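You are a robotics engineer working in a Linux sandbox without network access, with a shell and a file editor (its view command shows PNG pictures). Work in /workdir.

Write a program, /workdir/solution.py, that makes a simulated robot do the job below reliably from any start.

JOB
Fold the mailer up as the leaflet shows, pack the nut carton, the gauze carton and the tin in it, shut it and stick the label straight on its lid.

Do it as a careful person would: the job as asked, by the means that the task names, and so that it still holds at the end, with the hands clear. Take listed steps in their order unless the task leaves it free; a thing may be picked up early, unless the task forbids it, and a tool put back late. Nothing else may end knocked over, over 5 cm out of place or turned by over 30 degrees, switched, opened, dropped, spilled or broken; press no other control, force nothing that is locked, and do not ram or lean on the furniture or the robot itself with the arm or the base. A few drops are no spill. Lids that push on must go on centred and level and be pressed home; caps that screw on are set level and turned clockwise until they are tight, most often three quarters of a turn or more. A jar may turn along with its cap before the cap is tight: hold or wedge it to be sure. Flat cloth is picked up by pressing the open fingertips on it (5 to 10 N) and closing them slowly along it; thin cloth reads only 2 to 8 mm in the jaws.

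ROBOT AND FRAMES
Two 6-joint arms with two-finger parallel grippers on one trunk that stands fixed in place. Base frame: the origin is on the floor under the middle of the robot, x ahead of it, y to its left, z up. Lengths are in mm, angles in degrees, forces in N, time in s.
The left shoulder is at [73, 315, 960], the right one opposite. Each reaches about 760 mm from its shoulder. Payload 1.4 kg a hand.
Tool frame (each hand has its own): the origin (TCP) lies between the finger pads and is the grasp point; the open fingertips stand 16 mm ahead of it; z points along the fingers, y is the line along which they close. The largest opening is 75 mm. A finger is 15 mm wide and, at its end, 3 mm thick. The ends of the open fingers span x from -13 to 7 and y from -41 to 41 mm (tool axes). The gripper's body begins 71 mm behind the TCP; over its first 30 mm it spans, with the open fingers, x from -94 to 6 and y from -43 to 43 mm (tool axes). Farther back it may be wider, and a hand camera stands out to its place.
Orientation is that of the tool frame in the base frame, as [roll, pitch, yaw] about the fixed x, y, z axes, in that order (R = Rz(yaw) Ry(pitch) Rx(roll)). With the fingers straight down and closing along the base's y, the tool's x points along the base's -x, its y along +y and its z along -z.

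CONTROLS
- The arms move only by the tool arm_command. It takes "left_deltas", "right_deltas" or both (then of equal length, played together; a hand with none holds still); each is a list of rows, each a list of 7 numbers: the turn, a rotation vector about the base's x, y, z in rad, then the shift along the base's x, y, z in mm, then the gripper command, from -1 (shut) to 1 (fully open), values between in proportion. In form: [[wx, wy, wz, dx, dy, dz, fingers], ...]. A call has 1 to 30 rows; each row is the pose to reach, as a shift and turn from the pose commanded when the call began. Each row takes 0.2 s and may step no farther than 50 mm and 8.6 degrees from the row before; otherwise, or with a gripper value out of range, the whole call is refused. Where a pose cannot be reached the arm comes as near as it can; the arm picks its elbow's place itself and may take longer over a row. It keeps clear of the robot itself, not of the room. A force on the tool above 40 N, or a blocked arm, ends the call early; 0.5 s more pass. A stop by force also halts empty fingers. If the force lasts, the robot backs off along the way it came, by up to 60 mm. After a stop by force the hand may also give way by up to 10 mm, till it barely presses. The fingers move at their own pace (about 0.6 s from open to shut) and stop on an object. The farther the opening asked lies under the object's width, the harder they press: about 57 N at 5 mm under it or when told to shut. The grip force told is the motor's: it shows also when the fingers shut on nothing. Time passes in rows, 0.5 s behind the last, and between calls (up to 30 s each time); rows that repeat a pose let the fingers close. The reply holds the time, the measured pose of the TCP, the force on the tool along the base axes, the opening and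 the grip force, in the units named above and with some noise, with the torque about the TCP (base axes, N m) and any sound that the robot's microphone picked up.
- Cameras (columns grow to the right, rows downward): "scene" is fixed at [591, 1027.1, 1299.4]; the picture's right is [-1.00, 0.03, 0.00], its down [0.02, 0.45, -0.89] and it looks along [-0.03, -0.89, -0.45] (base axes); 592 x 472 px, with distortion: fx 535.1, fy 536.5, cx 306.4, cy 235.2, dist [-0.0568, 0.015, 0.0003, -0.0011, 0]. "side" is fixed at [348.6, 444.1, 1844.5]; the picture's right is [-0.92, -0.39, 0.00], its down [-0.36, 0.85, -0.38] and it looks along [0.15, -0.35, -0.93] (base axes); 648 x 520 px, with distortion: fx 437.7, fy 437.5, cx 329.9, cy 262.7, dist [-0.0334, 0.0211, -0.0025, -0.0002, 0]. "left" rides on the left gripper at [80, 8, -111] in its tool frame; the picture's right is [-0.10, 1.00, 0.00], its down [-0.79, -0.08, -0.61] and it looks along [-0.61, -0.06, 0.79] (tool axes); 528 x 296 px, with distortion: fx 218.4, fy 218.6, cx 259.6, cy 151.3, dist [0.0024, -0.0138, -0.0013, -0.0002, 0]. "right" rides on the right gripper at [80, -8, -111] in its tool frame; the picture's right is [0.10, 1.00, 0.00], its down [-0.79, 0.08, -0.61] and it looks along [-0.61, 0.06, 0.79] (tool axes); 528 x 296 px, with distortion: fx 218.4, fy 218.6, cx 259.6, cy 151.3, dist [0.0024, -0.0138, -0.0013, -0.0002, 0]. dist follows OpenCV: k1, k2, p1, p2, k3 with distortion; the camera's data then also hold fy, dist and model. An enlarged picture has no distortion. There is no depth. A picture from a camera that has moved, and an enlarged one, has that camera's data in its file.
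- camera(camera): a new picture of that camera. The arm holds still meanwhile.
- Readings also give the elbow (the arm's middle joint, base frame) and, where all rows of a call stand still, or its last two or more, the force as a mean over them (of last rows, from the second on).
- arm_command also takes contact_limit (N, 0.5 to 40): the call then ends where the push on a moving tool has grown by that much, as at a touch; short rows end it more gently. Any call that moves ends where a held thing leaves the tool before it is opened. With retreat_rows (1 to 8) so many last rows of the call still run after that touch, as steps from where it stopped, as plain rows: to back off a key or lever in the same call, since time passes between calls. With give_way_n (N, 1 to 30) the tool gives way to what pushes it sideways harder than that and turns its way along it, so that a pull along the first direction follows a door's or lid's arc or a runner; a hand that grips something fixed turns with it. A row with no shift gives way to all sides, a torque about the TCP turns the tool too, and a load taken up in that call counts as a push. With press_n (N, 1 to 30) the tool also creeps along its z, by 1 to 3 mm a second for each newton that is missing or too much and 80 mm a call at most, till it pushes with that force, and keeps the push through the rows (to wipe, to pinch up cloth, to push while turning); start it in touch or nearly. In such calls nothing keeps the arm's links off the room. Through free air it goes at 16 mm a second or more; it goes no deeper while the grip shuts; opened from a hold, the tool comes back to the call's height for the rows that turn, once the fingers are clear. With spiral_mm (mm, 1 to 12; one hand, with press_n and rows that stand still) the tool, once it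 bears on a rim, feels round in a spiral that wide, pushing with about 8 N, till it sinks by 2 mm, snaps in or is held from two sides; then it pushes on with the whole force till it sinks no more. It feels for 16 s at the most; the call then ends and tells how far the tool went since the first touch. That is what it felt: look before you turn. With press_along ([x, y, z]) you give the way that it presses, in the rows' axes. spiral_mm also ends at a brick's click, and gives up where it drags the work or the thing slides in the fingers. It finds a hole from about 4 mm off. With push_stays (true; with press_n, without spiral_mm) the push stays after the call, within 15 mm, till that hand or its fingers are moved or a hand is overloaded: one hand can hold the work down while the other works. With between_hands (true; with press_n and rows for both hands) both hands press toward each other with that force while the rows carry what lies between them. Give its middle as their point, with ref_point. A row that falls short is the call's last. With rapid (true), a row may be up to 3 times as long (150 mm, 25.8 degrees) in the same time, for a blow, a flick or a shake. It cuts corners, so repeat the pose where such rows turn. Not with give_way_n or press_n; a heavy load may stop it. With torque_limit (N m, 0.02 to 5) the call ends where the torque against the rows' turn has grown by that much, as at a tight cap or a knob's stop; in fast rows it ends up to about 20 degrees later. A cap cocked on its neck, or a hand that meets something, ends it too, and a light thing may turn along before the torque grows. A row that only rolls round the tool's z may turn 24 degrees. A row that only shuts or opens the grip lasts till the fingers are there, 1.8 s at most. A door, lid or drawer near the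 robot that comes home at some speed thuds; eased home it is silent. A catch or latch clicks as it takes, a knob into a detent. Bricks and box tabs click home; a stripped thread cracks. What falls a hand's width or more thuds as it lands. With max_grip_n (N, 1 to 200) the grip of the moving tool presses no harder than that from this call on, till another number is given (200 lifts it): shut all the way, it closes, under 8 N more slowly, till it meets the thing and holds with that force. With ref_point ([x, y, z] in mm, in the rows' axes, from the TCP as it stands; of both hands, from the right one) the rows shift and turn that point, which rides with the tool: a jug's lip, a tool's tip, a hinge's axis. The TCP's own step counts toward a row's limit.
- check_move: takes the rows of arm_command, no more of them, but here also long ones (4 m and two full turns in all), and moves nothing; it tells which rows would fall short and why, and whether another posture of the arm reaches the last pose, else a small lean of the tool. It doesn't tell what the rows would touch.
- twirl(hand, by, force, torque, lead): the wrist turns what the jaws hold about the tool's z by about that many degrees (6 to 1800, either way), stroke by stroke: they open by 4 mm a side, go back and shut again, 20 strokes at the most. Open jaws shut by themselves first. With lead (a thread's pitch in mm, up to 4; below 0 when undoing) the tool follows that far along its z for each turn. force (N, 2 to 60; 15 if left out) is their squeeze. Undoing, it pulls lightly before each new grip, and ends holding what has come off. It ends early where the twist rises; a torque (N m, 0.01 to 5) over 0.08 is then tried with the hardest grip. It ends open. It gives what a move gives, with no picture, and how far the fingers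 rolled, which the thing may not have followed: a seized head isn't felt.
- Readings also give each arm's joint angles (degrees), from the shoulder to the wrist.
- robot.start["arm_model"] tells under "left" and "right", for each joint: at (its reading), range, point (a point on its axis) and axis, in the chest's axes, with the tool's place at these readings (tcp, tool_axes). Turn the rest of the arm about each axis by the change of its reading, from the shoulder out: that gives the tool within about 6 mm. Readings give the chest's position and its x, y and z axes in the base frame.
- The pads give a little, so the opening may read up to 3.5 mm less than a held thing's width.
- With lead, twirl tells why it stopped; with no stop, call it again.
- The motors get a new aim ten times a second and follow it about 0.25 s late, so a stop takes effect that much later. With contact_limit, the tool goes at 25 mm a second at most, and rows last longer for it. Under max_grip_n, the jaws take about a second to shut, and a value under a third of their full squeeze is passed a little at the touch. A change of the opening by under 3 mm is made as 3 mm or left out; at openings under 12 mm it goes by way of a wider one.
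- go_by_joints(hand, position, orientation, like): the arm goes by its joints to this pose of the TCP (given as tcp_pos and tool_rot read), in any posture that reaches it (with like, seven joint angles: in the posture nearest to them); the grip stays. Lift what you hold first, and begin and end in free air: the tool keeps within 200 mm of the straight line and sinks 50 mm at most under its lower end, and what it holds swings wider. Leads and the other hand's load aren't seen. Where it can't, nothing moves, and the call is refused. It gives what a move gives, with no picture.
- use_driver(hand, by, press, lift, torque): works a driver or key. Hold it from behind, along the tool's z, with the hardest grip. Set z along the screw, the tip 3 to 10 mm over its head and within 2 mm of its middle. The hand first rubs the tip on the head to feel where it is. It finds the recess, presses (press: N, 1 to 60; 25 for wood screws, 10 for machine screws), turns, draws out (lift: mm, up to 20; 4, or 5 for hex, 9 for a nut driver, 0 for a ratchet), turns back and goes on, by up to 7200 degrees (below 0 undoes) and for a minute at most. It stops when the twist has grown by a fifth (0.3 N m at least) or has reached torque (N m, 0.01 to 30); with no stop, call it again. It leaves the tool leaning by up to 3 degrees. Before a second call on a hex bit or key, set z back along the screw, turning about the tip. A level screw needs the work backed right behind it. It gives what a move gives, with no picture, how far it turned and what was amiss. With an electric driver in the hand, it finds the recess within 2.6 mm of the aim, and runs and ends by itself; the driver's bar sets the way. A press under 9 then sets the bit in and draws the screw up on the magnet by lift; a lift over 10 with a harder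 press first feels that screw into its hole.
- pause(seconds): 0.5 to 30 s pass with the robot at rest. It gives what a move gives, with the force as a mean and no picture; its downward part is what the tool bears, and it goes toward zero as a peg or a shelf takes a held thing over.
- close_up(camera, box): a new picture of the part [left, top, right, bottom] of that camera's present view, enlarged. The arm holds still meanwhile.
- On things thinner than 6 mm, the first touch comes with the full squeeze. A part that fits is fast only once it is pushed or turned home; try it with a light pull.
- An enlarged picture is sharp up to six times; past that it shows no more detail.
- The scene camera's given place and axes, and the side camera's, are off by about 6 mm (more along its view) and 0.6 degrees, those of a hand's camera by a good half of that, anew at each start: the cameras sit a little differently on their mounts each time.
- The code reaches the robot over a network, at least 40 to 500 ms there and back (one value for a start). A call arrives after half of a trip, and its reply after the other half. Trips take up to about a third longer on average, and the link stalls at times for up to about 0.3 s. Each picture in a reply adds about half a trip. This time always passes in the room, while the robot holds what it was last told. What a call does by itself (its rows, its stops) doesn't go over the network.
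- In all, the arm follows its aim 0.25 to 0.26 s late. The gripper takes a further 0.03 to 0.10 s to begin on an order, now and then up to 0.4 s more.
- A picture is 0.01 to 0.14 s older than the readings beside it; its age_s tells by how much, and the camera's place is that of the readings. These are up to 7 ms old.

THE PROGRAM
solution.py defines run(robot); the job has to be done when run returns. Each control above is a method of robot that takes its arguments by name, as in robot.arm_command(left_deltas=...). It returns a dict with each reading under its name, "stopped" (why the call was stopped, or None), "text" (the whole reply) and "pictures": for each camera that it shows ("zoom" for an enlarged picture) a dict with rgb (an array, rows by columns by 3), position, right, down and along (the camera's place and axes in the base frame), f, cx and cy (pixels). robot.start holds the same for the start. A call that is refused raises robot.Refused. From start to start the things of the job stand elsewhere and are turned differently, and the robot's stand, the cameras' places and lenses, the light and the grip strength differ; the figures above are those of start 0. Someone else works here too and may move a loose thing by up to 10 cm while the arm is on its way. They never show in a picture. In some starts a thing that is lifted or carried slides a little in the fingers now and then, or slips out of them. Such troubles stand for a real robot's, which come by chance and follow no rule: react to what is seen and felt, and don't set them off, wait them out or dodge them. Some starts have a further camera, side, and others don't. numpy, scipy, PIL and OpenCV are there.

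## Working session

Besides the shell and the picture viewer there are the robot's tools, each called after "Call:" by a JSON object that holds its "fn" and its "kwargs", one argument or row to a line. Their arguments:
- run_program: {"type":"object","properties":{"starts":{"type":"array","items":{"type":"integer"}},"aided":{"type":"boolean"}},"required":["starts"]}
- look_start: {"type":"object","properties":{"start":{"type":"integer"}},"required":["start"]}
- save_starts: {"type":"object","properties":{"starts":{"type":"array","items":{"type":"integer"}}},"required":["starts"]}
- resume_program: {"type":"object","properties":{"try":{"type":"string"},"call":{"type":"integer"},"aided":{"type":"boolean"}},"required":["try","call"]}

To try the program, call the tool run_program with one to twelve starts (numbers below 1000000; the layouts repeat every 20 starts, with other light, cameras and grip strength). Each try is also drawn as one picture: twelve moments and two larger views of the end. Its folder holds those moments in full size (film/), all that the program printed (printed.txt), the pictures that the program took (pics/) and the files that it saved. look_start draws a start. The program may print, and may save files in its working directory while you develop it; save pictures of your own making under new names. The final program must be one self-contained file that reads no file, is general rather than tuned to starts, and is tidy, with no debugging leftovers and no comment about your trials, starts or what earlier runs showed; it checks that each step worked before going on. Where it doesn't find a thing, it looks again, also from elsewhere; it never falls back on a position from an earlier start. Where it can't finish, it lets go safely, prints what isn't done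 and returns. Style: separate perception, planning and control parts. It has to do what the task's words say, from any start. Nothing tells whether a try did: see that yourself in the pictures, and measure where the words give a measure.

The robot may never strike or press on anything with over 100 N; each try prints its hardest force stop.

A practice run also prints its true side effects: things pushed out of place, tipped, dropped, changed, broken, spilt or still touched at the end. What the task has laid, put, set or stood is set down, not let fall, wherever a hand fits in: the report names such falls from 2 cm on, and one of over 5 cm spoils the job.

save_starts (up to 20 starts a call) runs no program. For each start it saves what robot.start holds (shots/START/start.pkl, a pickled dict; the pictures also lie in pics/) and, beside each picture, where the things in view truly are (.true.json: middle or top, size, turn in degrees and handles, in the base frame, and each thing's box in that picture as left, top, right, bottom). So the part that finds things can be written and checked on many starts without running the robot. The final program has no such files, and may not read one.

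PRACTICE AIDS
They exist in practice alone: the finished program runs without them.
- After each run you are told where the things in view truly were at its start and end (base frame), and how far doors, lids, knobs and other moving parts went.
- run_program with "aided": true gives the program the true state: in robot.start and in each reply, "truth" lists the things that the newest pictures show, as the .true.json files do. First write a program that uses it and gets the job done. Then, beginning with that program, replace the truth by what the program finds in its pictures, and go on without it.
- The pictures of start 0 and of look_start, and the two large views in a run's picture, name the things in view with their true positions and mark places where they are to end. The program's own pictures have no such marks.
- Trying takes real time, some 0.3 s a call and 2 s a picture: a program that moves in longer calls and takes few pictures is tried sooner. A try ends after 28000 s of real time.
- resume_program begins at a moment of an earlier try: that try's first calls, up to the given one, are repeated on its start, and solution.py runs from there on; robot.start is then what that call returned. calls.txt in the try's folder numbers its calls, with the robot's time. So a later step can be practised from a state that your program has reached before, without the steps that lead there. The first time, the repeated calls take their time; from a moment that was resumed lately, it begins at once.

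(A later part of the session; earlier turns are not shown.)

```bash
cd /workdir && cat src/geo.py src/model.py src/ctl.py
```

```text
from contextlib import suppress
from functools import lru_cache, partial
from heapq import heappop, heappush
from itertools import count, product

import cv2
import numpy as np
from scipy.ndimage import maximum_filter
from scipy.optimize import least_squares, nnls
from scipy.spatial import ConvexHull
from scipy.spatial.transform import Rotation

TABLE = 740.0
UP = np.array([0.0, 0.0, 1.0])


def vec(*v):
    return np.array(v, float)


def unit(v):
    v = np.asarray(v, float)
    return v / np.linalg.norm(v)


def rot(axis, degrees):
    return cv2.Rodrigues(unit(axis) * np.radians(degrees))[0]


def rot_of(rotvec):
    return cv2.Rodrigues(np.asarray(rotvec, float))[0]


def rotvec_of(R):
    return Rotation.from_matrix(R).as_rotvec()


def frame(R=None, p=None):
    T = np.eye(4)
    if R is not None:
        T[:3, :3] = R
    if p is not None:
        T[:3, 3] = p
    return T


def about(pivot, axis, degrees):
    R = rot(axis, degrees)
    return frame(R, pivot - R @ pivot)


def inverse(T):
    return frame(T[:3, :3].T, -T[:3, :3].T @ T[:3, 3])


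def apply(T, points):
    return np.asarray(points, float) @ T[:3, :3].T + T[:3, 3]


def flat_frame(x, y, yaw, z=TABLE):
    return frame(rot(UP, yaw), (x, y, z))


def yaw_of(T):
    return np.degrees(np.arctan2(T[1, 0], T[0, 0]))


def wrap(a, period=360.0):
    return (a + period / 2) % period - period / 2


def blend(A, B, s):
    return frame(rot_of(s * rotvec_of(B[:3, :3] @ A[:3, :3].T)) @ A[:3, :3], (1 - s) * A[:3, 3] + s * B[:3, 3])


def apart(A, B):
    """Distance (mm) and angle (degrees) between two poses."""
    return (np.linalg.norm(A[:3, 3] - B[:3, 3]),
            np.degrees(np.linalg.norm(rotvec_of(B[:3, :3] @ A[:3, :3].T))))


def aim(z, x):
    """Tool orientation with the fingers along z and the camera's side towards x."""
    z = unit(z)
    y = unit(np.cross(z, x))
    return np.column_stack([np.cross(y, z), y, z])


BASE = {'left': vec(60, 300, 960), 'right': vec(60, -300, 960)}
SIDE = {'left': 1.0, 'right': -1.0}
LIMITS = np.array([[-148, 173], [-88, 118], [2, 175], [-88, 88], [2, 178], [-118, 118]], float)
UPPER, FORE, FORE_BEND, WRIST = 264.0, np.hypot(245, 60), np.arctan2(60, 245), 74.0
WRIST_IN_TOOL = vec(-44, 0, -166.3)


def joints_for(hand, T):
    """Joint angles (degrees) that put the tool at T, or None out of reach."""
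    w = apply(T, WRIST_IN_TOOL) - BASE[hand]
    swing = np.arctan2(w[1], w[0])
    c, s = np.cos(swing), np.sin(swing)
    R = np.array([[c, s, 0], [-s, c, 0], [0, 0, 1]]) @ T[:3, :3]
    pitch = np.arctan2(-R[2, 2], R[0, 2])
    yaw = np.arcsin(np.clip(R[1, 2], -1, 1))
    roll = np.arctan2(R[1, 0], R[1, 1])
    r = np.hypot(w[0], w[1]) - 20 - WRIST * np.cos(pitch)
    z = w[2] + WRIST * np.sin(pitch)
    bend = (r * r + z * z - UPPER ** 2 - FORE ** 2) / (2 * UPPER * FORE)
    if abs(bend) > 1:
        return None
    bend = np.arccos(bend)
    q2 = np.arctan2(r, z) - np.arctan2(FORE * np.sin(bend), UPPER + FORE * np.cos(bend))
    q3 = bend + FORE_BEND
    q4 = pitch - q2 - (q3 - np.pi / 2)
    k = SIDE[hand]
    return np.degrees([-k * swing, q2, q3, q4, np.pi / 2 + k * yaw, -k * roll])


def link_frames(hand, q):
    """Frames after each of the six joints, then the tool's."""
    k = SIDE[hand]
    steps = [(BASE[hand], UP, -k * q[0]), ((20, 0, 0), (0, 1, 0), q[1]), ((0, 0, UPPER), (0, 1, 0), q[2] - 90),
             ((245, 0, 60), (0, 1, 0), q[3]), ((WRIST, 0, 0), UP, k * (q[4] - 90)), ((0, 0, 0), (1, 0, 0), -k * q[5])]
    T, out = np.eye(4), []
    for p, axis, angle in steps:
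        T = T @ frame(rot(axis, angle), p)
        out.append(T)
    return out + [T @ frame(rot((0, 1, 0), 90), (166.3, 0, -44))]


CARD = 3.0


def _mirrored(half):
    return half + [(-x, y) for x, y in half[::-1]]


def _panels():
    """name: (parent, point on the crease, direction in which the panel leaves it, outline, indices of creased edges)."""
    ear = [(85, 56.8), (129.7, 56.8), (133.6, 60.7), (133.6, 106.2), (108.9, 120.3), (85, 122)]
    panels = {
        'base': (None, (0, 0), (1, 0), _mirrored([(88.3, -54.1), (88.3, 54.1)]), (0, 1, 2, 3)),
        'front': ('base', (0, -54.1), (0, -1), _mirrored([(1e-3, -113), (5.4, -114.5), (9.4, -118.5), (10.9, -123.9),
                                                          (85, -123.9), (85, -54.1)]), (4, 5, 6)),
        'back': ('base', (0, 54.1), (0, 1), _mirrored([(85, 54.1), (85, 125.2)]), (0, 1, 2, 3)),
        'lid': ('back', (0, 125.2), (0, 1), _mirrored([(77, 125.2), (77, 229)]), (0, 1, 2, 3)),
        'tuck': ('lid', (0, 229), (0, 1), _mirrored([(71.9, 229), (71.9, 270.6), (70.3, 278.6), (65.5, 286),
                                                     (58.4, 290.7), (50.2, 292.4)]), (11,)),
    }
    for tag, k in (('L', -1), ('R', 1)):
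        sided = {
            'front_ear': ('front', 85, [(x, -y) for x, y in ear], (5,)),
            'back_ear': ('back', 85, ear, (5,)),
            'outer': ('base', 88.3, [(88.3, -55), (159.2, -55), (159.2, 55), (88.3, 55)], (1, 3)),
            'top': ('outer' + tag, 159.2, [(159.2, -51), (166.1, -51), (166.1, 51), (159.2, 51)], (1, 3)),
            'inner': ('top' + tag, 166.1, [(166.1, -51), (233, -47.9), (233, -38.5), (235.8, -37), (235.8, -19),
                                           (233, -17.5), (233, 17.5), (235.8, 19), (235.8, 37), (233, 38.5),
                                           (233, 47.9), (166.1, 51)], (11,)),
            'wing': ('lid', 77, [(77, 126.8), (86.5, 128), (96.8, 131.7), (107.2, 137.7), (117.3, 146.3),
                                 (127.5, 157.2), (137.7, 170.3), (137.7, 199.7), (77, 221.3)], (8,)),
        }
        for name, (parent, x0, outline, creased) in sided.items():
            panels[name + tag] = (parent, (k * x0, 0), (k, 0), [(k * x, y) for x, y in outline], creased)
    return panels


PANELS = _panels()
CREASES = [name for name in PANELS if name != 'base']


def resting_edge(folds, tag):
    """How far out on this side the mailer touches the table."""
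    return 90.0 if folds.get('outer' + tag, 0.0) > 10 else 236.0


def panel_frames(base, folds):
    """For each panel, the frame that takes its points in the flat blank to where they are. Beside the creases'
    angles, folds may hold the tilt by which the whole mailer has rocked back on its back crease, its roll to one
    side (to the right if positive), and another place (x, y, yaw) for it."""
    if 'place' in folds:
        base = flat_frame(*folds['place'])
    roll = folds.get('roll', 0.0)
    if roll:
        base = base @ about(vec(np.sign(roll) * resting_edge(folds, 'LR'[int(roll > 0)]), 0, 0), (0, 1, 0), roll)
    frames = {'base': base @ about(vec(*PANELS['back'][1], CARD / 2), (-1, 0, 0), folds.get('tilt', 0.0))}
    for name in CREASES:
        parent, point, out = PANELS[name][:3]
        frames[name] = frames[parent] @ about(vec(*point, CARD / 2), (out[1], -out[0], 0), folds.get(name, 0.0))
    return frames


def crease_line(frames, crease):
    """A point on a crease, and the axis about which its panel folds up."""
    F, (_, point, out) = frames[crease], PANELS[crease][:3]
    return apply(F, (*point, CARD / 2)), F[:3, :3] @ (out[1], -out[0], 0)


BOARD, ITEM_HEIGHT = 10.0, 17.0
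LABEL_LEVEL = TABLE + 75
ITEMS = {'gauze carton': (52, 44), 'tin': (48, 48), 'nut carton': (42, 72)}


def block(x0, x1, y0, y1, z0, z1):
    return np.array([(x, y, z) for x in (x0, x1) for y in (y0, y1) for z in (z0, z1)], float)


FEEDER, LADEN_BOARD = block(-60, 60, -20, 100, -75, 0), block(-60, 60, -120, 120, 0, BOARD + ITEM_HEIGHT)


def hand_solids(hand, gap):
    """Convex pieces of a gripper (corner points, tool frame): fingers first, then body and camera."""
    sections = [(16, -3.5, 2), (-9, -21, 5.5), (-35, -45, 16), (-49, -62, 22), (-62, -93, 22)]
    solids = []
    for k in (-1, 1):
        rings = [[(x, k * (gap / 2 + y), z) for x in (back, 6.5) for y in (0, thick)] for z, back, thick in sections]
        solids += [np.array(a + b, float) for a, b in zip(rings, rings[1:])]
    wide = max(43, gap / 2 + 22)
    y = 8 * SIDE[hand]
    return solids + [block(-94, 6.5, -wide, wide, -71, -60), block(-88, 4, -43, 43, -90, -71),
                     block(-94, -12, -32, 32, -200, -90), block(-12, 80, y - 6, y + 6, -128, -116),
                     block(74, 106, y - 13, y + 13, -138, -105)]


ARM_SOLIDS = [(1, block(-35, 35, -38, 38, -35, 300)), (2, block(-35, 280, -38, 38, 20, 95)),
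              (3, block(-30, 105, -35, 35, -30, 100))]
FOOT_SOLIDS = [block(-50, 60, -55, 55, -70, 40), block(-150, 65, -300, 100, -130, -65)]
MOUNTS = {}


class View:
    """A picture with its camera; pose takes camera axes (right, down, along) to the base frame."""

    def __init__(self, picture, camera=None, postures=None):
        self.rgb, self.camera, self.postures = picture['rgb'], camera, postures
        u, _, vt = np.linalg.svd(np.column_stack([picture['right'], picture['down'], picture['along']]))
        self.pose = self.given = frame(u @ vt, picture['position'])
        if camera in BASE:
            self.mount = MOUNTS[camera]
        self.f = vec(picture['f'], picture.get('fy', picture['f']))
        self.centre = vec(picture['cx'], picture['cy'])
        self.dist = np.array(picture.get('dist', np.zeros(5)), float)
        self.size = vec(self.rgb.shape[1], self.rgb.shape[0])
        self.mask = np.zeros(self.rgb.shape[:2], np.uint8)

    def develop(self, mat, card_tint):
        """Work out the colours relative to the mat's, their slopes, and how much each pixel is tinted like card."""
        self.colour = (cv2.GaussianBlur(self.rgb.astype(np.float32), (0, 0), 0.7) / mat).astype(np.float32)
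        red = self.colour[..., 0] + 0.3
        level = cv2.GaussianBlur(cv2.dilate(red, np.ones((9, 9))), (0, 0), 2)
        tint = cv2.GaussianBlur(tint_of(self.colour), (0, 0), 0.7) / np.float32(card_tint)
        self.slope_x, self.slope_y = (np.dstack([cv2.Sobel(red, -1, *d, scale=1 / 8) / level,
                                                 cv2.Sobel(tint, -1, *d, scale=0.3 / 8)]) for d in ((1, 0), (0, 1)))
        self.card = np.clip((tint - 0.4) / 0.3, 0, 1)

    def project(self, points, pose=None):
        c = apply(inverse(self.pose if pose is None else pose), points)
        n = np.clip(c[..., :2] / np.maximum(c[..., 2:], 5.0), -20, 20)
        x, y = n[..., 0], n[..., 1]
        r2 = np.minimum(x * x + y * y, 2.2)
        k1, k2, p1, p2 = self.dist[:4]
        xs, ys = np.clip(x, -1.5, 1.5), np.clip(y, -1.5, 1.5)
        bent = np.stack([2 * p1 * xs * ys + p2 * (r2 + 2 * xs * xs), p1 * (r2 + 2 * ys * ys) + 2 * p2 * xs * ys], -1)
        return (n * (1 + k1 * r2 + k2 * r2 * r2)[..., None] + bent) * self.f + self.centre

    def rays(self, pixels):
        K = np.array([[self.f[0], 0, self.centre[0]], [0, self.f[1], self.centre[1]], [0, 0, 1]])
        n = cv2.undistortPoints(np.asarray(pixels, float).reshape(-1, 1, 2), K, self.dist)[:, 0]
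        return np.column_stack([n, np.ones(len(n))]) @ self.pose[:3, :3].T

    def on_level(self, pixels, z):
        d = self.rays(pixels)
        return self.pose[:3, 3] + d * ((z - self.pose[2, 3]) / np.minimum(d[:, 2], -1e-3))[:, None]

    def inside(self, pixels, border=2):
        return ((pixels >= border) & (pixels <= self.size - 1 - border)).all(-1)

    def sees(self, points):
        """The pixels of these points, and whether they are in the picture and not behind the robot."""
        pixels = self.project(points)
        ahead = (points - self.pose[:3, 3]) @ self.pose[:3, 2] > 25
        return pixels, ahead & self.inside(pixels) & (sample(self.mask, pixels) == 0)


def tint_of(colour):
    return np.log((colour[..., 0] + 0.3) / (colour[..., 2] + 0.3))


def sample(image, pixels):
    p = np.asarray(pixels, np.float32)
    flat = p.reshape(-1, p.shape[-2] if p.ndim > 2 else 1, 2)
    out = cv2.remap(image, flat[..., 0], flat[..., 1], cv2.INTER_LINEAR, borderMode=cv2.BORDER_REPLICATE)
    return out.reshape(p.shape[:-1] + image.shape[2:])


DEAD_UP, DEAD_DOWN = vec(.33, 1.28, .72, .75, .72, .55), vec(.33, 1.4, 1.1, .75, .72, .55)


def read_pose(reply, hand):
    return frame(Rotation.from_euler('xyz', reply[hand + '_tool_rot'], degrees=True).as_matrix(), reply[hand + '_tcp_pos'])


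def lead(heading):
    """How far a joint's aim has to run ahead of it to overcome its friction."""
    return heading * np.where(heading > 0, DEAD_UP, DEAD_DOWN)


class Rig:
    """Drives the soft arms to true poses, and takes pictures."""

    def __init__(self, robot, world):
        self.robot, self.world, self.reply = robot, world, robot.start
        self.aimed = {h: read_pose(self.reply, h) for h in HANDS}
        self.heading = {h: np.zeros(6) for h in HANDS}
        self.gap = {h: min(75.0, self.reply[h + '_finger_gap']) for h in HANDS}
        self.push = {h: np.zeros(3) for h in HANDS}
        self.sounds, self.adrift = [], set()
        for hand in HANDS:
            MOUNTS[hand] = inverse(self.aimed[hand]) @ View(robot.start['pictures'][hand]).given
        self.cameras = {name: View(p, name, self.postures()) for name, p in robot.start['pictures'].items()}
        self.goal = {h: self.tool(h) for h in HANDS}

    def joints(self, hand):
        q = joints_for(hand, read_pose(self.reply, hand))
        coarse = np.delete(np.array(self.reply[hand + '_joint angles'], float), 2)
        return coarse if q is None or np.abs(q - coarse).max() > 0.5 else (q + coarse) / 2

    def posture(self, hand):
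        return Posture(hand, self.joints(hand), self.heading[hand], max(0.0, self.reply[hand + '_finger_gap']))

    def postures(self):
        return {h: self.posture(h) for h in HANDS}

    def tool(self, hand):
        return self.world.tool(self.posture(hand))

    def tip(self, hand):
        return apply(self.tool(hand), TIP)

    def force(self, hand):
        return np.array(self.reply.get(hand + '_mean force', self.reply[hand + '_ft_force']), float)

    def met_nothing(self, hand):
        """Whether the pushing fingertips have run ahead of their goal as they do in free air."""
        push = self.push[hand]
        return (self.tip(hand) - apply(self.goal[hand], TIP)) @ push > 2.2 * push @ push

    def opening(self, hand):
        return self.reply[hand + '_finger_gap']

    def _joints_to_read(self, hand, pose, heading, error):
        """The joint readings at which the tool truly has this pose; error is the last known read-to-true step."""
        for _ in range(2):
            read = pose @ inverse(error)
            q = joints_for(hand, read)
            if q is None:
                raise Failed(f'the {hand} arm cannot reach {np.round(pose[:3, 3])}')
            error = inverse(read) @ self.world.tool(Posture(hand, q, heading, 0))
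        exact = joints_for(hand, pose @ inverse(error))
        return q if exact is None else exact, error

    def _aims(self, hand, goals):
        """Poses to command for these goals, ahead of them by the joints' friction and the push; with the headings."""
        last, heading, out = self.joints(hand), self.heading[hand].copy(), []
        error = inverse(link_frames(hand, last)[-1]) @ self.tool(hand)
        play = self.world.x[self.world.at[hand]][18:24]
        for goal in goals:
            q, error = self._joints_to_read(hand, goal.pose, heading, error)
            turned = np.where(np.abs(q - last) > 0.12, np.sign(q - last), heading)
            q += (turned - heading) * play
            last = np.where((q - last) * turned > 0, q, last)
            heading = turned
            aim = np.clip(q + lead(heading) + strain(hand, q, goal.push), LIMITS[:, 0] + .7, LIMITS[:, 1] - .7)
            out.append((link_frames(hand, aim)[-1], goal.gap, heading))
        return out

    def _resample(self, paths, speed, turn):
        """Cut the hands' paths, which have equally many goals, into rows of at most this length and turn."""
        rows = {h: [] for h in paths}
        last = {h: Goal(self.goal[h], self.gap[h], self.push[h]) for h in paths}
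        for i in range(max(map(len, paths.values()))):
            ends = {h: p[min(i, len(p) - 1)] for h, p in paths.items()}
            ends = {h: g if isinstance(g, Goal) else Goal(g) for h, g in ends.items()}
            parts = 1 + int(max(max(*np.divide(apart(last[h].pose, ends[h].pose), (speed, turn)),
                                    np.linalg.norm(ends[h].push - last[h].push) / 2) for h in paths))
            for h, b in ends.items():
                a = last[h]
                gap = a.gap if b.gap is None else b.gap
                rows[h] += [Goal(blend(a.pose, b.pose, s), a.gap + s * (gap - a.gap), a.push + s * (b.push - a.push))
                            for s in np.arange(1, parts + 1) / parts]
                last[h] = rows[h][-1]
        return rows

    def _send(self, aims, **options):
        """Play rows of (pose, opening, heading). Returns False if the robot ended them early."""
        steps = {h: [] for h in aims}
        for i in range(len(next(iter(aims.values())))):
            before = {h: steps[h][-1][0] if steps[h] else self.aimed[h] for h in aims}
            parts = 1 + int(max(max(np.divide(apart(before[h], aims[h][i][0]), (48, 8.3))) for h in aims))
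            for h in aims:
                pose, gap, heading = aims[h][i]
                steps[h] += [(blend(before[h], pose, (k + 1) / parts), gap, heading) for k in range(parts)]
        for first in range(0, len(next(iter(steps.values()))), 30):
            rows = {}
            for h, todo in steps.items():
                A = self.aimed[h]
                rows[h + '_deltas'] = [np.r_[rotvec_of(P[:3, :3] @ A[:3, :3].T), P[:3, 3] - A[:3, 3],
                                             np.clip(gap / 37.5 - 1, -1, 1)].tolist() for P, gap, _ in todo[first:first + 30]]
            self.reply = self.robot.arm_command(**rows, **options)
            for h, todo in steps.items():
                self.aimed[h], self.gap[h], self.heading[h] = todo[first:first + 30][-1]
            self.after_call()
            short = {h for h in steps if h + ' hand out of reach' in self.reply['text']}
            self.adrift |= set(HANDS) if self.reply['stopped'] and not self.lost_hold() else short
            for h in HANDS:
                if self.reply['stopped'] or (h in short and not self.push[h].any()):
                    self.aimed[h] = read_pose(self.reply, h)
                    self.goal[h], self.push[h] = self.tool(h), np.zeros(3)
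            if self.reply['stopped'] or short:
                return False
        return True

    def lost_hold(self):
        return 'left the tool' in self.reply['text']

    def after_call(self):
        for line in self.reply['text'].splitlines():
            if line.startswith('heard:'):
                self.sounds += [sound.strip() for sound in line[6:].split(',')]

    def move(self, paths, speed=25.0, turn=6.0, dwell=1, **options):
        """Lead one hand or both through goals (or bare poses). Speed and turn are per row."""
        rows = self._resample(paths, speed, turn)
        aims = {h: self._aims(h, r) for h, r in rows.items()}
        for h, r in rows.items():
            self.goal[h], self.push[h] = r[-1].pose, r[-1].push
        return self._send({h: a + a[-1:] * dwell for h, a in aims.items()}, **options)

    def grip(self, hand, gap, force=200):
        """Move only the fingers. Returns the opening at which they end."""
        for _ in range(3):
            if self._send({hand: [(self.aimed[hand], gap, self.heading[hand])] * (8 if gap == 0 else 3)}, max_grip_n=force):
                break
        return self.opening(hand)

    def regain(self, hand):
        """After a call that ended early the commanded pose is unsure: in free air, command it anew. Returns whether
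        that was needed."""
        aim = joints_for(hand, self.aimed[hand])
        if hand not in self.adrift and aim is not None and np.abs(aim - self.joints(hand)).max() < 2.5:
            return False
        pose = read_pose(self.reply, hand)
        try:
            self.reply = self.robot.go_by_joints(
                hand=hand, position=pose[:3, 3].tolist(),
                orientation=Rotation.from_matrix(pose[:3, :3]).as_euler('xyz', degrees=True).tolist())
        except self.robot.Refused:
            return False
        self.aimed[hand], self.goal[hand] = pose, self.tool(hand)
        self.adrift.discard(hand)
        return True

    def wait(self, seconds):
        self.reply = self.robot.pause(seconds=seconds)
        self.after_call()

    def settle(self, hand, within=1.0, tries=4):
        """In free air, nudge the joints until the fingertip is this near its goal. Returns how near it is."""
        for attempt in range(tries + 1):
            miss = np.linalg.norm(self.tip(hand) - apply(self.goal[hand], TIP))
            if miss <= within or attempt == tries:
                return miss
            now, heading = self.joints(hand), self.heading[hand]
            frames = link_frames(hand, now)
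            q, _ = self._joints_to_read(hand, self.goal[hand], heading, inverse(frames[6]) @ self.tool(hand))
            levers = np.radians(joint_levers(hand, frames, apply(frames[6], TIP))).T
            wanted, best = apply(self.goal[hand], TIP) - self.tip(hand), None
            for flips in np.ndindex(2, 1, 2, 2, 2, 1):
                way = np.where(flips, -1, 1) * np.where(heading == 0, 1, heading)
                A = np.vstack([levers, np.eye(6) * 0.6]) * way
                size, cost = nnls(A, np.r_[wanted, 0.6 * (q - now)])
                cost += 0.35 * sum(flips)
                if best is None or cost < best[0]:
                    best = cost, way, size * way
            _, way, change = best
            play = self.world.x[self.world.at[hand]][18:24]
            aim = np.where(way == heading, joints_for(hand, self.aimed[hand]), now + lead(way) + 2 * play * way) + change
            aim = np.clip(aim, LIMITS[:, 0] + .7, LIMITS[:, 1] - .7)
            self._send({hand: [(link_frames(hand, aim)[-1], self.gap[hand], way)] * 2})

    def picture(self, camera, around=None):
        """A new view; with points to keep in it, an enlarged one."""
        if around is None:
            picture = self.robot.camera(camera=camera)['pictures'][camera]
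        else:
            whole = self.cameras[camera]
            whole.postures = self.postures()
            pixels = whole.project(around, self.world.camera_pose(whole))
            low = np.clip(pixels.min(0) - 4, 0, whole.size - 40)
            high = np.clip(pixels.max(0) + 4, low + 40, whole.size)
            picture = self.robot.close_up(camera=camera, box=[int(v) for v in (*low, *high)])['pictures']['zoom']
        return self.world.adopt(View(picture, camera, self.postures()))
```

```bash
cd /workdir && cat src/dev.py
```

```text
# ---- development helpers (not in the final program)
import pickle, base64, zlib, time
np.set_printoptions(suppress=True, precision=1, linewidth=200)
SHORT={'front wall':'front','back wall':'back','lid':'lid','tuck flap':'tuck'}
for _s,_t in (('left','L'),('right','R')):
    for _a,_b in (('front ear','front_ear'),('back ear','back_ear'),('outer wall','outer'),('wall top','top'),('inner wall','inner'),('lid wing','wing')): SHORT[_s+' '+_a]=_b+_t
def abbr(n): return n.replace('front_ear','fe').replace('back_ear','be').replace('outer','o').replace('inner','i').replace('wing','w').replace('top','t').replace('front','F').replace('back','B')
class DevRig(Rig):
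    told={};known={};shots=[];truth={};fresh={};log=[];ncall=0
    def after_call(s):
        Rig.after_call(s)
        for l in s.reply['text'].split('\n'):
            if l and not l.startswith(('left_','right_','time','chest')) and 'allow a turn' not in l and 'so far' not in l: print('   !',l.replace('approached as far as the arm can','').replace('; the commanded pose is now the measured one','')[:130]);DevRig.ncall+=1;assert s.ncall<16,'too many warnings'
        s.note(s.reply)
        if 0: pickle.dump({h:(s.joints(h),joints_for(h,s.aimed[h]),s.heading[h],s.force(h),s.reply[h+'_torque'],s.push[h]) for h in HANDS if h not in s.adrift},f)
    def picture(s,camera,around=None):
        R=s.robot
        class Spy:
            def __getattr__(_,n):
                def f(**k): o=getattr(R,n)(**k);s.note(o,True);return o
                return f
        s.robot=Spy()
        try: return Rig.picture(s,camera,around)
        finally: s.robot=R
    def note(s,r,more=False):
        if not more: DevRig.fresh={};DevRig.named=set()
        for t in r.get('truth',[]):
            o=s.truth.get(t['name']);s.named.add(t['name'])
            if o and not t['name'].startswith('mailer ') and o['centre'][2]==t['centre'][2] and np.linalg.norm(np.subtract(o['centre'],t['centre']))>(25 if t['name']=='mailer' else 4): print('   moved',t['name'],o['centre'],t['centre'],o['yaw'],t['yaw'])
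            s.truth[t['name']]=t
            if 'now' in t: DevRig.fresh[SHORT[t['name'][7:]]]=DevRig.known[SHORT[t['name'][7:]]]=t['now']
    def say(s,tag,hands=HANDS):
        Mi=inverse(s.world.ground);t=f"{tag:8s}"
        for h in hands:
            part=foremost(s.goal[h][:3,:3],-UP,s.gap[h]);p=apply(Mi@s.tool(h),part);c=apply(Mi@s.goal[h],part)
            t+=f" {h[0]}{p} e{c-p} F{(Mi[:3,:3]@s.force(h)).round()}"
        m=s.truth.get('mailer')
        if m: t+=f" M{apply(Mi,m['centre']).round()} {wrap(m['yaw']-s.world.x[5]):.0f} {m['tilt']} "+' '.join(f'{abbr(n)}={a:.0f}' for n,a in s.fresh.items() if abs(a-s.told.get(n,0))>1.5);s.told.update({n:a for n,a in s.fresh.items() if abs(a-s.told.get(n,0))>1.5})
        print(' '.join(t.split()).replace('[ ','['))
    def keep(s,v,overlay=False,tag=''):
        im=v.rgb.copy()
        if overlay:
            _,px,_,_,seen=s.world.edges_in(v,s.world.panels())
            for p in px[seen]: cv2.circle(im,(int(round(p[0])),int(round(p[1]))),1,(255,0,0),-1)
        k=min(400/im.shape[1],300/im.shape[0]);im=cv2.resize(im,None,fx=k,fy=k,interpolation=cv2.INTER_AREA)
        o=np.zeros((300,400,3),np.uint8);o[:im.shape[0],:im.shape[1]]=im[:300,:400];cv2.putText(o,f'{len(s.shots)} {tag}',(3,14),0,.5,(255,255,0));s.shots.append(o)
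        ims=s.shots[(len(s.shots)-1)//16*16:];ims=ims+[o*0]*(-len(ims)%4)
        cv2.imwrite(f'mont{(len(s.shots)-1)//16}.jpg',np.vstack([np.hstack(ims[i:i+4]) for i in range(0,len(ims),4)])[...,::-1])
    def snap(s,cam='scene',at=(0,0,60),w=200,tag=''):
        if cam in HANDS: v=s.picture(cam)
        else:
            c=apply(s.world.ground,at);R=s.cameras[cam].pose[:3,:3]
            v=s.picture(cam,[c+w*(R[:,0]+.75*R[:,1])*k for k in (-1,1)])
        s.keep(v,tag=tag);s.record([v],tag);return v
    def record(s,views,tag):
        d=dict(tag=tag,pal=s.world.palettes,truth=dict(s.truth),x=s.world.x.copy(),cov=s.world.cov.astype(float),fresh=dict(s.fresh),mailer=s.truth.get('mailer'),mounts=MOUNTS,
          views=[dict(camera=v.camera,post={h:(p.q,p.heading,p.gap) for h,p in v.postures.items()},pic=dict(rgb=cv2.imencode('.png',v.rgb)[1],right=v.given[:3,0],down=v.given[:3,1],along=v.given[:3,2],position=v.given[:3,3],f=v.f[0],fy=v.f[1],cx=v.centre[0],cy=v.centre[1],dist=v.dist)) for v in views])
        with open('views.pkl','ab') as f: pickle.dump(d,f)
    def checkpoint(s,name,extra=None):
        s.reply=s.robot.pause(seconds=0.5);s.note(s.reply)
        d={k:getattr(s,k) for k in [*s.__dict__,'truth','told'] if k not in ('robot','world','reply','cameras','wait')}
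        cams={n:dict(rgb=v.rgb.shape,right=v.given[:3,0],down=v.given[:3,1],along=v.given[:3,2],position=v.given[:3,3],f=v.f[0],fy=v.f[1],cx=v.centre[0],cy=v.centre[1],dist=v.dist) for n,v in s.cameras.items()}
        pickle.dump(dict(rig=d,world=s.world.__dict__,cams=cams,mounts=MOUNTS,extra=extra),open(f'ck_{name}_{s.reply["time_s"]}.pkl','wb'))
def restore(robot,blob):
    d=pickle.loads(zlib.decompress(base64.b64decode(blob)))
    w=World();w.__dict__.update(d['world']);MOUNTS.update(d['mounts'])
    r=DevRig.__new__(DevRig);r.__dict__.update(d['rig']);r.robot=robot;r.world=w;r.reply=robot.start;r.note(robot.start)
    r.cameras={n:View(dict(c,rgb=np.zeros(c['rgb'],np.uint8)),n,r.postures()) for n,c in d['cams'].items()}
    r.extra=d['extra'];r.__dict__.setdefault('adrift',set())
    return w,r
def at(w,p,R,tip=TIP): return w.ground@frame(R,np.asarray(p,float)-R@tip)
class DevJob(Job):
    off=vec(0,0);dyaw=0;aided=True;nlook=0;last=''
    def trace(s,tag,hand): s.rig.say(tag,[hand])
    def survey(s):
        views,tips=Job.survey(s);s.rig.record(views+tips,'survey');w=s.world;m=s.rig.truth.get('mailer')
        if m: s.off=w.x[:2]-m['centre'][:2];s.dyaw=wrap(w.x[5]-m['yaw']);s.map_table(views[:8])
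        print('off',s.off,round(s.dyaw,1),'sd',np.sqrt(np.diag(w.cov))[[0,1,5]],'edge',s.table_edge,'leaflet',s.planner.solids.get('leaflet',np.zeros((1,1)))[:,0].min().round())
    def true_pose(s,n):
        t=s.rig.truth[n];return flat_frame(*(t['centre'][:2]+s.off),t['yaw']+90*(n=='nut carton'),LABEL_LEVEL if n=='label' else TABLE+BOARD)
    def find_things(s,views): s.found={n:s.true_pose(n) for n in (*ITEMS,'label')}
    def locate(s,hand,n):
        p=s.found[n][:3,3];b=np.degrees(np.arctan2(*(p-BASE[hand])[1::-1]))
        s.travel(hand,s.plan(hand,viewing(hand,p,b,62,250))[0])
        s.rig.record([s.rig.picture(hand,p+block(-80,80,-80,80,0,20))],'locate '+n);return s.true_pose(n)
    def approach(s,hand,goal):
        Job.approach(s,hand,goal);s.rig.record([s.rig.picture(hand)],'approach')
    def see(s,views):
        r,w=s.rig,s.world;m=r.truth['mailer'];got=dict(r.fresh);s.nlook+=1
        r.record(views,f'look{s.nlook}');r.say(f'look{s.nlook}',[])
        if 'mailer' in r.named:
            d=54.1*(1-np.cos(np.radians(m['tilt'])))*rot(UP,m['yaw'])[:2,1]
            w.x[[0,1,5]]=*(m['centre'][:2]+s.off-d),m['yaw']+s.dyaw;got['tilt']=m['tilt']
        w.may_have_slid(1,1)
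        for k,v in got.items(): w.expect(k,v,1)
        n=sum(w.observe(views,4).values());print('   saw',w.x[[0,1,5]],n,' '.join(f'{abbr(n)}={a:.0f}' for n,a in w.folds.items() if n in got and abs(a-got[n])>3))
        r.keep(views[0],True,str(s.nlook))
    def items(s):
        w,r=s.world,s.rig
        print('   things',[(n[:3],apply(inverse(w.ground),r.truth[n]['centre']+vec(*s.off,0)).round().tolist(),round(wrap(r.truth[n]['yaw']-w.x[5],180))) for n in (*ITEMS,'label') if n in r.truth])
    def go(s,first='survey',last=None):
        names=[f.__name__ for f in Job.STEPS]
        for n in names[names.index(first):]:
            if n!=first: s.ck(n)
            print('==',n,f'{time.time()-T0:.0f}s cpu {time.process_time():.0f}s');getattr(s,n)()
            if n in('pack_items','stick_label'): s.items()
            if n==last: break
    def ck(s,n): s.rig.checkpoint(n,dict(job={k:v for k,v in s.__dict__.items() if k not in('rig','world','planner')},solids=s.planner.solids,laden=s.planner.laden))
def resumed(robot):
    w,r=restore(robot,CK);j=DevJob(r);j.__dict__.update(r.extra['job']);j.planner.laden=r.extra['laden']
    for n,v in r.extra['solids'].items(): j.planner.avoid(n,v)
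    return j
def fresh(robot):
    r=DevRig(robot,World());r.note(robot.start);return DevJob(r)
T0=time.time();_print=print;TAIL=[]
def print(*a,**k):
    with open('log.txt','a') as f: _print(*a,**k,file=f)
    if LOUD: _print(*a,**k)
LOUD=__name__=='lib'
_choose=Planner.choose
def _why(s,hand,options,path,arms=np.zeros((0,3)),**k):
    try: return _choose(s,hand,options,path,arms,**k)
    except Failed as e:
        if isinstance(path,list):
            print('  ',e,len(path));k=int(str(e).split()[-4])
            for st in path[max(0,k-1):k+1]:
                A=inverse(s.world.ground)@_why(s,hand,options,st,arms)[1][0].pose;print('   alone z',A[:3,2],'x',A[:3,0],apply(A,TIP))
            raise
        rows=[];E=np.zeros((0,3));rooms={}
        for o in [options[i] for i in s.random.permutation(len(options))[:400]]:
            row=[]
            for g in path(*o[1:]):
                q=joints_for(hand,g.pose);key=str((g.folds,g.touch))
                if key not in rooms: rooms[key]=s.room(g.folds,g.touch)
                row.append([-99,0,0,0] if q is None else [s.joint_room(hand,q,g.push),s.clearance(hand,q,g.gap,E,E),s.clearance(hand,q,g.gap,rooms[key],E),s.clearance(hand,q,g.gap,E,arms)])
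            if not row: continue
            row=np.array(row);rows.append((np.minimum(row.min(0),0)[[0,2,3]].sum(),row,path(*o[1:])))
        for sc,row,gs in sorted(rows,key=lambda r:-r[0])[:2]:
            g=gs[row[:,0].argmin()];A=inverse(s.world.ground)@g.pose
            print('  why',hand,'z',A[:3,2],'x',A[:3,0],'[joint,self,room,arms]',row.min(0).round(),'at',row.argmin(0),'of',len(row),'q',joints_for(hand,g.pose))
            g=gs[row[:,2].argmin()];d={n:hand_shape(hand,round(g.gap)).distances(g.pose,s.mailer_cloud(g.folds,[n]))-HAND_MARGINS for n in PANELS if n not in g.touch}
            print('     gap',round(g.gap),{n:(int(v.argmin()),round(v.min())) for n,v in d.items() if v.min()<2})
        raise
Planner.choose=_why

def guarded(f):
    def g(robot):
        import traceback
        try: f(robot)
        except Exception as e:
            for p in {print,_print}: p('EXC',repr(e),*[f'{t.name}:{t.lineno}' for t in traceback.extract_tb(e.__traceback__)][3:])
    return g
def load(f):
    o=[];f=open(f,'rb')
    while 1:
        try:o.append(pickle.load(f))
        except EOFError: return o
def reload(d):
    MOUNTS.update(d['mounts']);w=World();w.x,w.cov=d['x'].copy(),d['cov'].copy()
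    vs=[View(dict(v['pic'],rgb=cv2.imdecode(v['pic']['rgb'],1)),v['camera'],{h:Posture(h,*p) for h,p in v['post'].items()}) for v in d['views']]
    w.palettes=dict(d.get('pal',{}))
    for v in vs: w.adopt(v)
    return w,vs
def sheet(ims,name='/tmp/m.jpg',cols=3,size=(528,296)):
    ims=[cv2.resize(i,size,interpolation=cv2.INTER_AREA) for i in ims];ims+=[ims[0]*0]*(-len(ims)%cols)
    cv2.imwrite(name,np.vstack([np.hstack(ims[i:i+cols]) for i in range(0,len(ims),cols)])[...,::-1])
```

```bash
cd /workdir && cat src/plan.py | head -330
```

```text
BEAM_FRONT, BEAM_TOP = 166.0, 862.0
HAND_MARGINS = vec(*[0, 2, 5, 7] * 2, 8, 8, 10, 8, 8)
DRAG_PRESS, PRY_GAP, GRIP_DEPTH = 4.0, 66.0, 20.0
FINGER_BACK = vec(-14, 0, 1)
HOME = vec(385, 0, -89)
ACROSS = {'L': -1, 'R': 1}
OTHER = {'left': 'right', 'right': 'left'}


class Failed(Exception):
    """A step could not be done."""


class Goal:
    """A true tool pose to pass through: the opening there, a force to push with, the folds expected by then and the
    panels that the fingers are meant to touch; alone, if the other hand has left by then; snug, by how much the
    usual margins are cut."""

    def __init__(self, pose, gap=None, push=(0, 0, 0), folds=None, touch=(), alone=False, snug=0):
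        self.pose, self.gap, self.push = pose, gap, vec(*push)
        self.folds, self.touch, self.alone, self.snug = folds or {}, touch, alone, snug


def thinned(points, cell):
    return points[np.unique(np.round(points / cell).astype(int), axis=0, return_index=True)[1]]


def filled(solid, cell):
    """Points spread through a convex solid."""
    size = np.linalg.norm(np.ptp(solid, axis=0))
    shares = np.linspace(0, 1, int(size / cell) + 2)[:, None, None, None]
    return thinned((solid[:, None] * shares + solid[None] * (1 - shares)).reshape(-1, 3), cell)


class Shape:
    """Convex solids that move together."""

    def __init__(self, solids, cell):
        planes = [np.unique(ConvexHull(s).equations.round(4), axis=0) for s in solids]
        self.solids, self.planes = solids, np.vstack(planes)
        self.first = np.cumsum([0] + [len(p) for p in planes[:-1]])
        self.points = thinned(np.vstack([filled(s, cell) for s in solids]), cell)
        self.low, self.high = self.points.min(0) - 50, self.points.max(0) + 50

    def distances(self, pose, cloud):
        """From each solid to the nearest point of the cloud, 50 mm at most."""
        local = apply(inverse(pose), cloud)
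        local = local[((local > self.low) & (local < self.high)).all(1)]
        if not len(local):
            return np.full(len(self.first), 50.0)
        heights = self.planes[:, :3] @ local.T + self.planes[:, 3:]
        return np.minimum([part.max(0).min() for part in np.split(heights, self.first[1:])], 50)


@lru_cache(None)
def hand_shape(hand, gap):
    return Shape(hand_solids(hand, gap), 12)


FINGER_POINTS = np.vstack([filled(hand_solids('left', 0)[k], 1.5) for k in (0, 1, 4, 5)])
ARM_SHAPES = [(link, Shape([solid], 25)) for link, solid in ARM_SOLIDS]


def _panel_points():
    grid = np.mgrid[-240:241:8, -128:297:8].reshape(2, -1).T
    points = {}
    for index, name in enumerate(PANELS):
        flat = np.vstack([grid[off_outline(name, grid) < 0], EDGE_POINT[EDGE_PANEL == index]])
        points[name] = np.column_stack([flat, np.full(len(flat), CARD / 2)])
    return points


PANEL_POINTS = _panel_points()


def foremost(R, direction, gap=0.0):
    """The point of the fingertips (tool frame) that leads when the tool, turned by R, goes this way."""
    corners = np.array([(x, k * (gap / 2 + y), 16) for x in (-3, 6) for y in (0, 2) for k in (-1, 1)])
    weights = np.exp(2 * corners @ (R.T @ unit(direction)))
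    return weights @ corners / weights.sum()


def placed(R, point, part=TIP):
    """The tool pose that brings this part of the tool to a point."""
    return frame(R, point - R @ part)


def fan(R, leans=(0,), swings=(0,), twists=(0,), weights=(1, 1, 1)):
    """Orientations round R, each with a cost: leant about its x, swung about the closing line, twisted about the
    fingers; and each of them also half a turn round."""
    out = []
    for angles in product(leans, swings, twists):
        turned = R @ rot((1, 0, 0), angles[0]) @ rot((0, 1, 0), angles[1]) @ rot(UP, angles[2])
        cost = np.dot(weights, np.square(angles)) / 900
        out += [(cost, turned), (cost, turned * (-1, -1, 1))]
    return out


def facing(z, y):
    """Tool orientation with the fingers along z, closing along y."""
    return aim(z, np.cross(y, z))


def elbow_room(shape, frames, arms):
    """What is left over the margin to the other arm; it counts for less than room elsewhere."""
    return 0.4 * min(shape.distances(frames[6], arms).min() - 8,
                     *(part.distances(frames[link], arms)[0] - 5 for link, part in ARM_SHAPES[1:]))


def beam_room(points):
    return np.maximum(points[:, 0] - BEAM_FRONT, points[:, 2] - BEAM_TOP).min()


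class Planner:
    """Finds hand orientations and ways that are in reach and clear of everything."""

    def __init__(self, world):
        self.world, self.solids, self.things, self.laden = world, {}, {}, set()
        self.random = np.random.default_rng(0)

    def avoid(self, name, solid):
        self.solids[name], self.things[name] = solid, filled(solid, np.ptp(solid, axis=0).max() / 14)

    def table_room(self, places):
        """For each place (x, y, yaw), how far the flat blank stays from the other things."""
        taken, origin = np.zeros((700, 700), np.uint8), vec(-200, -700)
        for solid in self.solids.values():
            cv2.fillConvexPoly(taken, cv2.convexHull(np.round((solid[:, :2] - origin) / 2).astype(np.int32)), 1)
        taken[:, :int(BEAM_FRONT - 40 - origin[0]) // 2] = 1
        free = 2 * (cv2.distanceTransform(1 - taken, cv2.DIST_L2, 5) - cv2.distanceTransform(taken, cv2.DIST_L2, 5))
        x, y, turn = places[..., 0], places[..., 1], np.radians(places[..., 2])
        c, s, room = np.cos(turn), np.sin(turn), np.inf
        for u, v in thinned(EDGE_POINT, 9):
            cells = np.clip(np.round((np.stack([x + c * u - s * v, y + s * u + c * v], -1) - origin) / 2), 0, 699).astype(int)
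            room = np.minimum(room, free[cells[..., 1], cells[..., 0]])
        return room

    def home(self):
        """The best place (x, y, yaw) to fold the blank in."""
        places = HOME + np.moveaxis(np.mgrid[-10:16:5, -120:121:3, -12:13:2], 0, -1).reshape(-1, 3)
        room = self.table_room(places)
        cost = np.square((places - HOME) / (10, 100, 4)).sum(1) + np.maximum(0, 5 - room) ** 2 / 6 + np.maximum(0, 1 - room / 30)
        return places[cost.argmin()]

    def way_home(self, home, table_edge):
        """Places through which the blank can be dragged home, from where it lies."""
        cell, first = vec(15, 15, 7.5), (-4, -18, -24)
        places = home + cell * (np.moveaxis(np.indices((22, 37, 49)), 0, -1) + first)
        cost = 1 + np.maximum(0, 20 - self.table_room(places)) ** 2 / 40 + np.maximum(0, places[..., 0] - 450) / 60
        cost += np.maximum(0, table_edge + 90 - places[..., 0] + 45 * np.sin(np.radians(places[..., 2])))
        now = self.world.x[[0, 1, 5]] - home
        start = tuple(np.clip(np.round(vec(*now[:2], wrap(now[2])) / cell) - first, 0, np.subtract(cost.shape, 1)).astype(int))
        steps = [(step, np.linalg.norm(step)) for step in product((-1, 0, 1), repeat=3) if any(step)]
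        todo, onward = [(0.0, tuple(-i for i in first), None)], {}
        while start not in onward:
            total, node, towards = heappop(todo)
            if node not in onward:
                onward[node] = towards
                for step, length in steps:
                    near = tuple(a + b for a, b in zip(node, step))
                    if near not in onward and all(0 <= i < n for i, n in zip(near, cost.shape)):
                        heappush(todo, (total + length * cost[near], near, node))
        way, node = [self.world.ground], onward[start] or start
        while node:
            way.append(flat_frame(*places[node]))
            node = onward[node]
        return way

    def mailer_cloud(self, folds=None, panels=PANELS):
        frames = self.world.panels(**(folds or {}))
        cloud = np.vstack([np.zeros((0, 3))] + [apply(frames[name], PANEL_POINTS[name]) for name in panels])
        return cloud[cloud[:, 2] > TABLE + 4]

    def commanded(self, hand, q, push):
        """The joint angles that the robot is told, and checks for collisions with itself."""
        return q - self.world.x[self.world.at[hand]][:6] + (strain(hand, q, push) if push is not None and push.any() else 0)

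    def arm_cloud(self, hand, pose, gap, push=None):
        points, q = hand_shape(hand, round(gap)).points, joints_for(hand, pose)
        if q is None:
            return apply(pose, points)
        parts = []
        for frames in link_frames(hand, q), link_frames(hand, self.commanded(hand, q, push)):
            parts += [apply(frames[6], points)] + [apply(frames[link], shape.points) for link, shape in ARM_SHAPES]
        return thinned(np.vstack(parts), 12)

    def swept(self, hand, goals):
        return thinned(np.vstack([self.arm_cloud(hand, g.pose, g.gap, g.push) for g in goals]), 12)

    def room(self, folds=None, without=()):
        return np.vstack([self.mailer_cloud(folds, [p for p in PANELS if p not in without]), *self.things.values()])

    def joint_room(self, hand, q, push=None):
        """How many degrees the tightest joint has left while it pushes."""
        both = np.array([self.commanded(hand, q, None), self.commanded(hand, q, push)])
        return min((both - LIMITS[:, 0]).min(), (LIMITS[:, 1] - both).min(), both[:, 2].min() - 25) - 3

    def clearance(self, hand, q, gap, room, arms, tips=None):
        """What is left over the margins round the arm. Fingertips may touch unless they are given a margin."""
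        frames, shape = link_frames(hand, q), hand_shape(hand, round(gap))
        heights = np.array([(solid @ frames[6][2, :3]).min() for solid in shape.solids]) + frames[6][2, 3] - TABLE - CARD
        left = np.minimum(shape.distances(frames[6], room), heights)
        if tips is None:
            left[[0, 4]] = 50
        left = (left - np.maximum(HAND_MARGINS, tips or 0)).min()
        if tips and hand in self.laden:
            tip = apply(frames[6], TIP)
            left = min(left, np.linalg.norm(room - tip, axis=1).min(initial=tip[2] - TABLE) - 50)
        own = np.vstack([apply(frames[6], shape.points)] + [apply(frames[k], s.points) for k, s in ARM_SHAPES[1:]])
        left = min(left, beam_room(own) - 8)
        for link, part in ARM_SHAPES:
            left = min(left, part.distances(frames[link], room[::4] if link > 1 else own[:len(shape.points)])[0] - (6 if link > 1 else 15))
        return min(left, elbow_room(shape, frames, arms))

    def rate(self, hand, goals, arms, rooms, limit=np.inf):
        """What these goals cost for want of room; infinite if they are out of reach, collide or cost over the limit."""
        joints = [joints_for(hand, g.pose) for g in goals]
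        if not goals or any(q is None or self.joint_room(hand, q) < 0 for q in joints):
            return np.inf
        slack = min(self.joint_room(hand, q, g.push) for q, g in zip(joints, goals))
        cost, tight = np.inf if slack < 0 else max(0, 1 - slack / 8) ** 2, 0.0
        for q, goal in sorted(zip(joints, goals), key=lambda _: self.random.random()):
            if cost + tight >= limit:
                return np.inf
            key = (*goal.folds.items(), *goal.touch)
            if key not in rooms:
                rooms[key] = self.room(goal.folds, goal.touch), self.mailer_cloud(goal.folds, goal.touch)
            room, touched = rooms[key]
            touched = touched[(touched - goal.pose[:3, 3]) @ goal.pose[:3, 2] < -38]
            left = goal.snug + self.clearance(hand, q, goal.gap, np.vstack([room, touched]), arms[:0] if goal.alone else arms)
            if goal.push.any():
                told = link_frames(hand, self.commanded(hand, q, goal.push))
                left = min(left, elbow_room(hand_shape(hand, round(goal.gap)), told, arms),
                           beam_room(apply(told[6], hand_shape(hand, round(goal.gap)).points)))
            tight = max(tight, np.inf if left < -4 else 2 * max(0, 1 - left / 8) ** 2 + 2 * max(0, -left))
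        return cost + tight

    def choose(self, hand, options, path, arms=np.zeros((0, 3))):
        """Of options (cost, *arguments), the one whose path(*arguments) is cheapest, counting want of room. Returns its
        cost and its goals. A list of paths is gone through in turn, the options being orientations."""
        if isinstance(path, list):
            return self.chain(hand, options, path, arms)
        rooms, best = {}, (np.inf, None)
        for cost, *arguments in sorted(options, key=lambda option: option[0]):
            if cost >= best[0]:
                break
            goals = path(*arguments)
            cost += self.rate(hand, goals, arms, rooms, best[0] - cost)
            if cost < best[0]:
                best = cost, goals
        if best[1] is None:
            raise Failed(f'no clear pose for the {hand} hand')
        return best

    def chain(self, hand, turns, stages, arms):
        """Best-first search for an orientation at each stage that differs little from the one before."""
        flat, order = np.array([R.ravel() for _, R in turns]), count()
        todo = sorted((cost, next(order), 0, i, [], False) for i, (cost, _) in enumerate(turns))
        rooms, rated, passed = {}, set(), 0
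        while todo and passed < 1500:
            cost, _, stage, i, goals, known = heappop(todo)
            if known and stage == len(stages) - 1:
                return cost / len(stages) + 1, goals
            if known:
                passed += 1
                angles = np.degrees(np.arccos(np.clip((flat @ flat[i] - 1) / 2, -1, 1)))
                for k in np.flatnonzero(angles < 19):
                    heappush(todo, (cost + turns[k][0] + (angles[k] / 25) ** 2 - 1, next(order), stage + 1, k, goals, False))
            elif (stage, i) not in rated:
                rated.add((stage, i))
                more = stages[stage](turns[i][1])
                cost += self.rate(hand, more, arms, rooms)
                if cost < np.inf:
                    heappush(todo, (cost, next(order), stage, i, goals + more, True))
        raise Failed(f'the {hand} hand gets no farther than stage {max(rated)[0]} of its stroke')

    def route(self, hand, start, end, gap, arms):
        """Joint angles along a clear way between two poses."""
        room, a, b = self.room(), joints_for(hand, start), joints_for(hand, end)
        if a is None or b is None:
            raise Failed(f'the {hand} hand cannot get there')
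        ends = [(q, min(0.0, self.clearance(hand, q, gap, room, arms, 14) - 1)) for q in (a, b)]

        def steps(p, q):
            return np.linspace(p, q, int(np.abs((q - p) * (1, 1, 1, .6, .5, .3)).max() / 1.5) + 2)[1:]

        def clear(p, q):
            for s in self.random.permutation(steps(p, q)):
                allowed = min(0.0, *(short * (1 - np.abs(s - e).max() / 25) for e, short in ends))
                if self.clearance(hand, s, gap, room, arms, 14) < allowed:
                    return False
            return True

        def beside(pose, spread):
            shift = self.random.uniform(0, spread) * UP - self.random.uniform(0, spread) * pose[:3, 2]
            turn = rot_of(self.random.normal(0, spread / 500, 3))
            q = joints_for(hand, frame(turn @ pose[:3, :3], pose[:3, 3] + shift + self.random.normal(0, spread / 3, 3)))
            return q if q is not None and self.joint_room(hand, q) > 0 else None

        trees, way = ([[a]], [[b]]), [a, b] if clear(a, b) else None
        for attempt in range(400):
            if way:
                break
            mine, theirs = trees[attempt % 2], trees[1 - attempt % 2]
            branch = mine[self.random.integers(len(mine))]
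            q = beside(link_frames(hand, branch[-1])[6], self.random.uniform(30, 130))
            if q is not None and clear(branch[-1], q):
                mine.append(branch + [q])
                meet = min(theirs, key=lambda other: np.abs(other[-1] - q).sum())
                if clear(q, meet[-1]):
                    way = (mine[-1] + meet[::-1])[::-1 if attempt % 2 else 1]
        if not way:
            raise Failed(f'no clear way for the {hand} hand')
        for i in range(len(way) - 2, 0, -1):
            if clear(way[i - 1], way[i + 1]):
                del way[i]
        return [s for p, q in zip(way, way[1:]) for s in steps(p, q)[::-2][::-1]]


def viewing(hand, target, bearing, dip, distance):
    """The hand's camera looks at a point, from about this far, along about this bearing and dip."""
    def path(turn, steeper, farther, off):
        along = rot(UP, bearing + turn) @ rot((0, 1, 0), dip + steeper)[:, 0]
        right = unit(np.cross(UP, along))
        axes = rot(right, off - 16) @ np.column_stack([right, np.cross(along, right), along])
        return [Goal(frame(axes, target - along * (distance + farther)) @ inverse(MOUNTS[hand]), 0)]
    changes = product(range(-40, 41, 10), range(-18, 19, 6), (-50, 0, 50), (-6, 0, 6))
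    return [(np.square(np.divide(c, (25, 15, 70, 15))).sum(), *c) for c in changes], path
```

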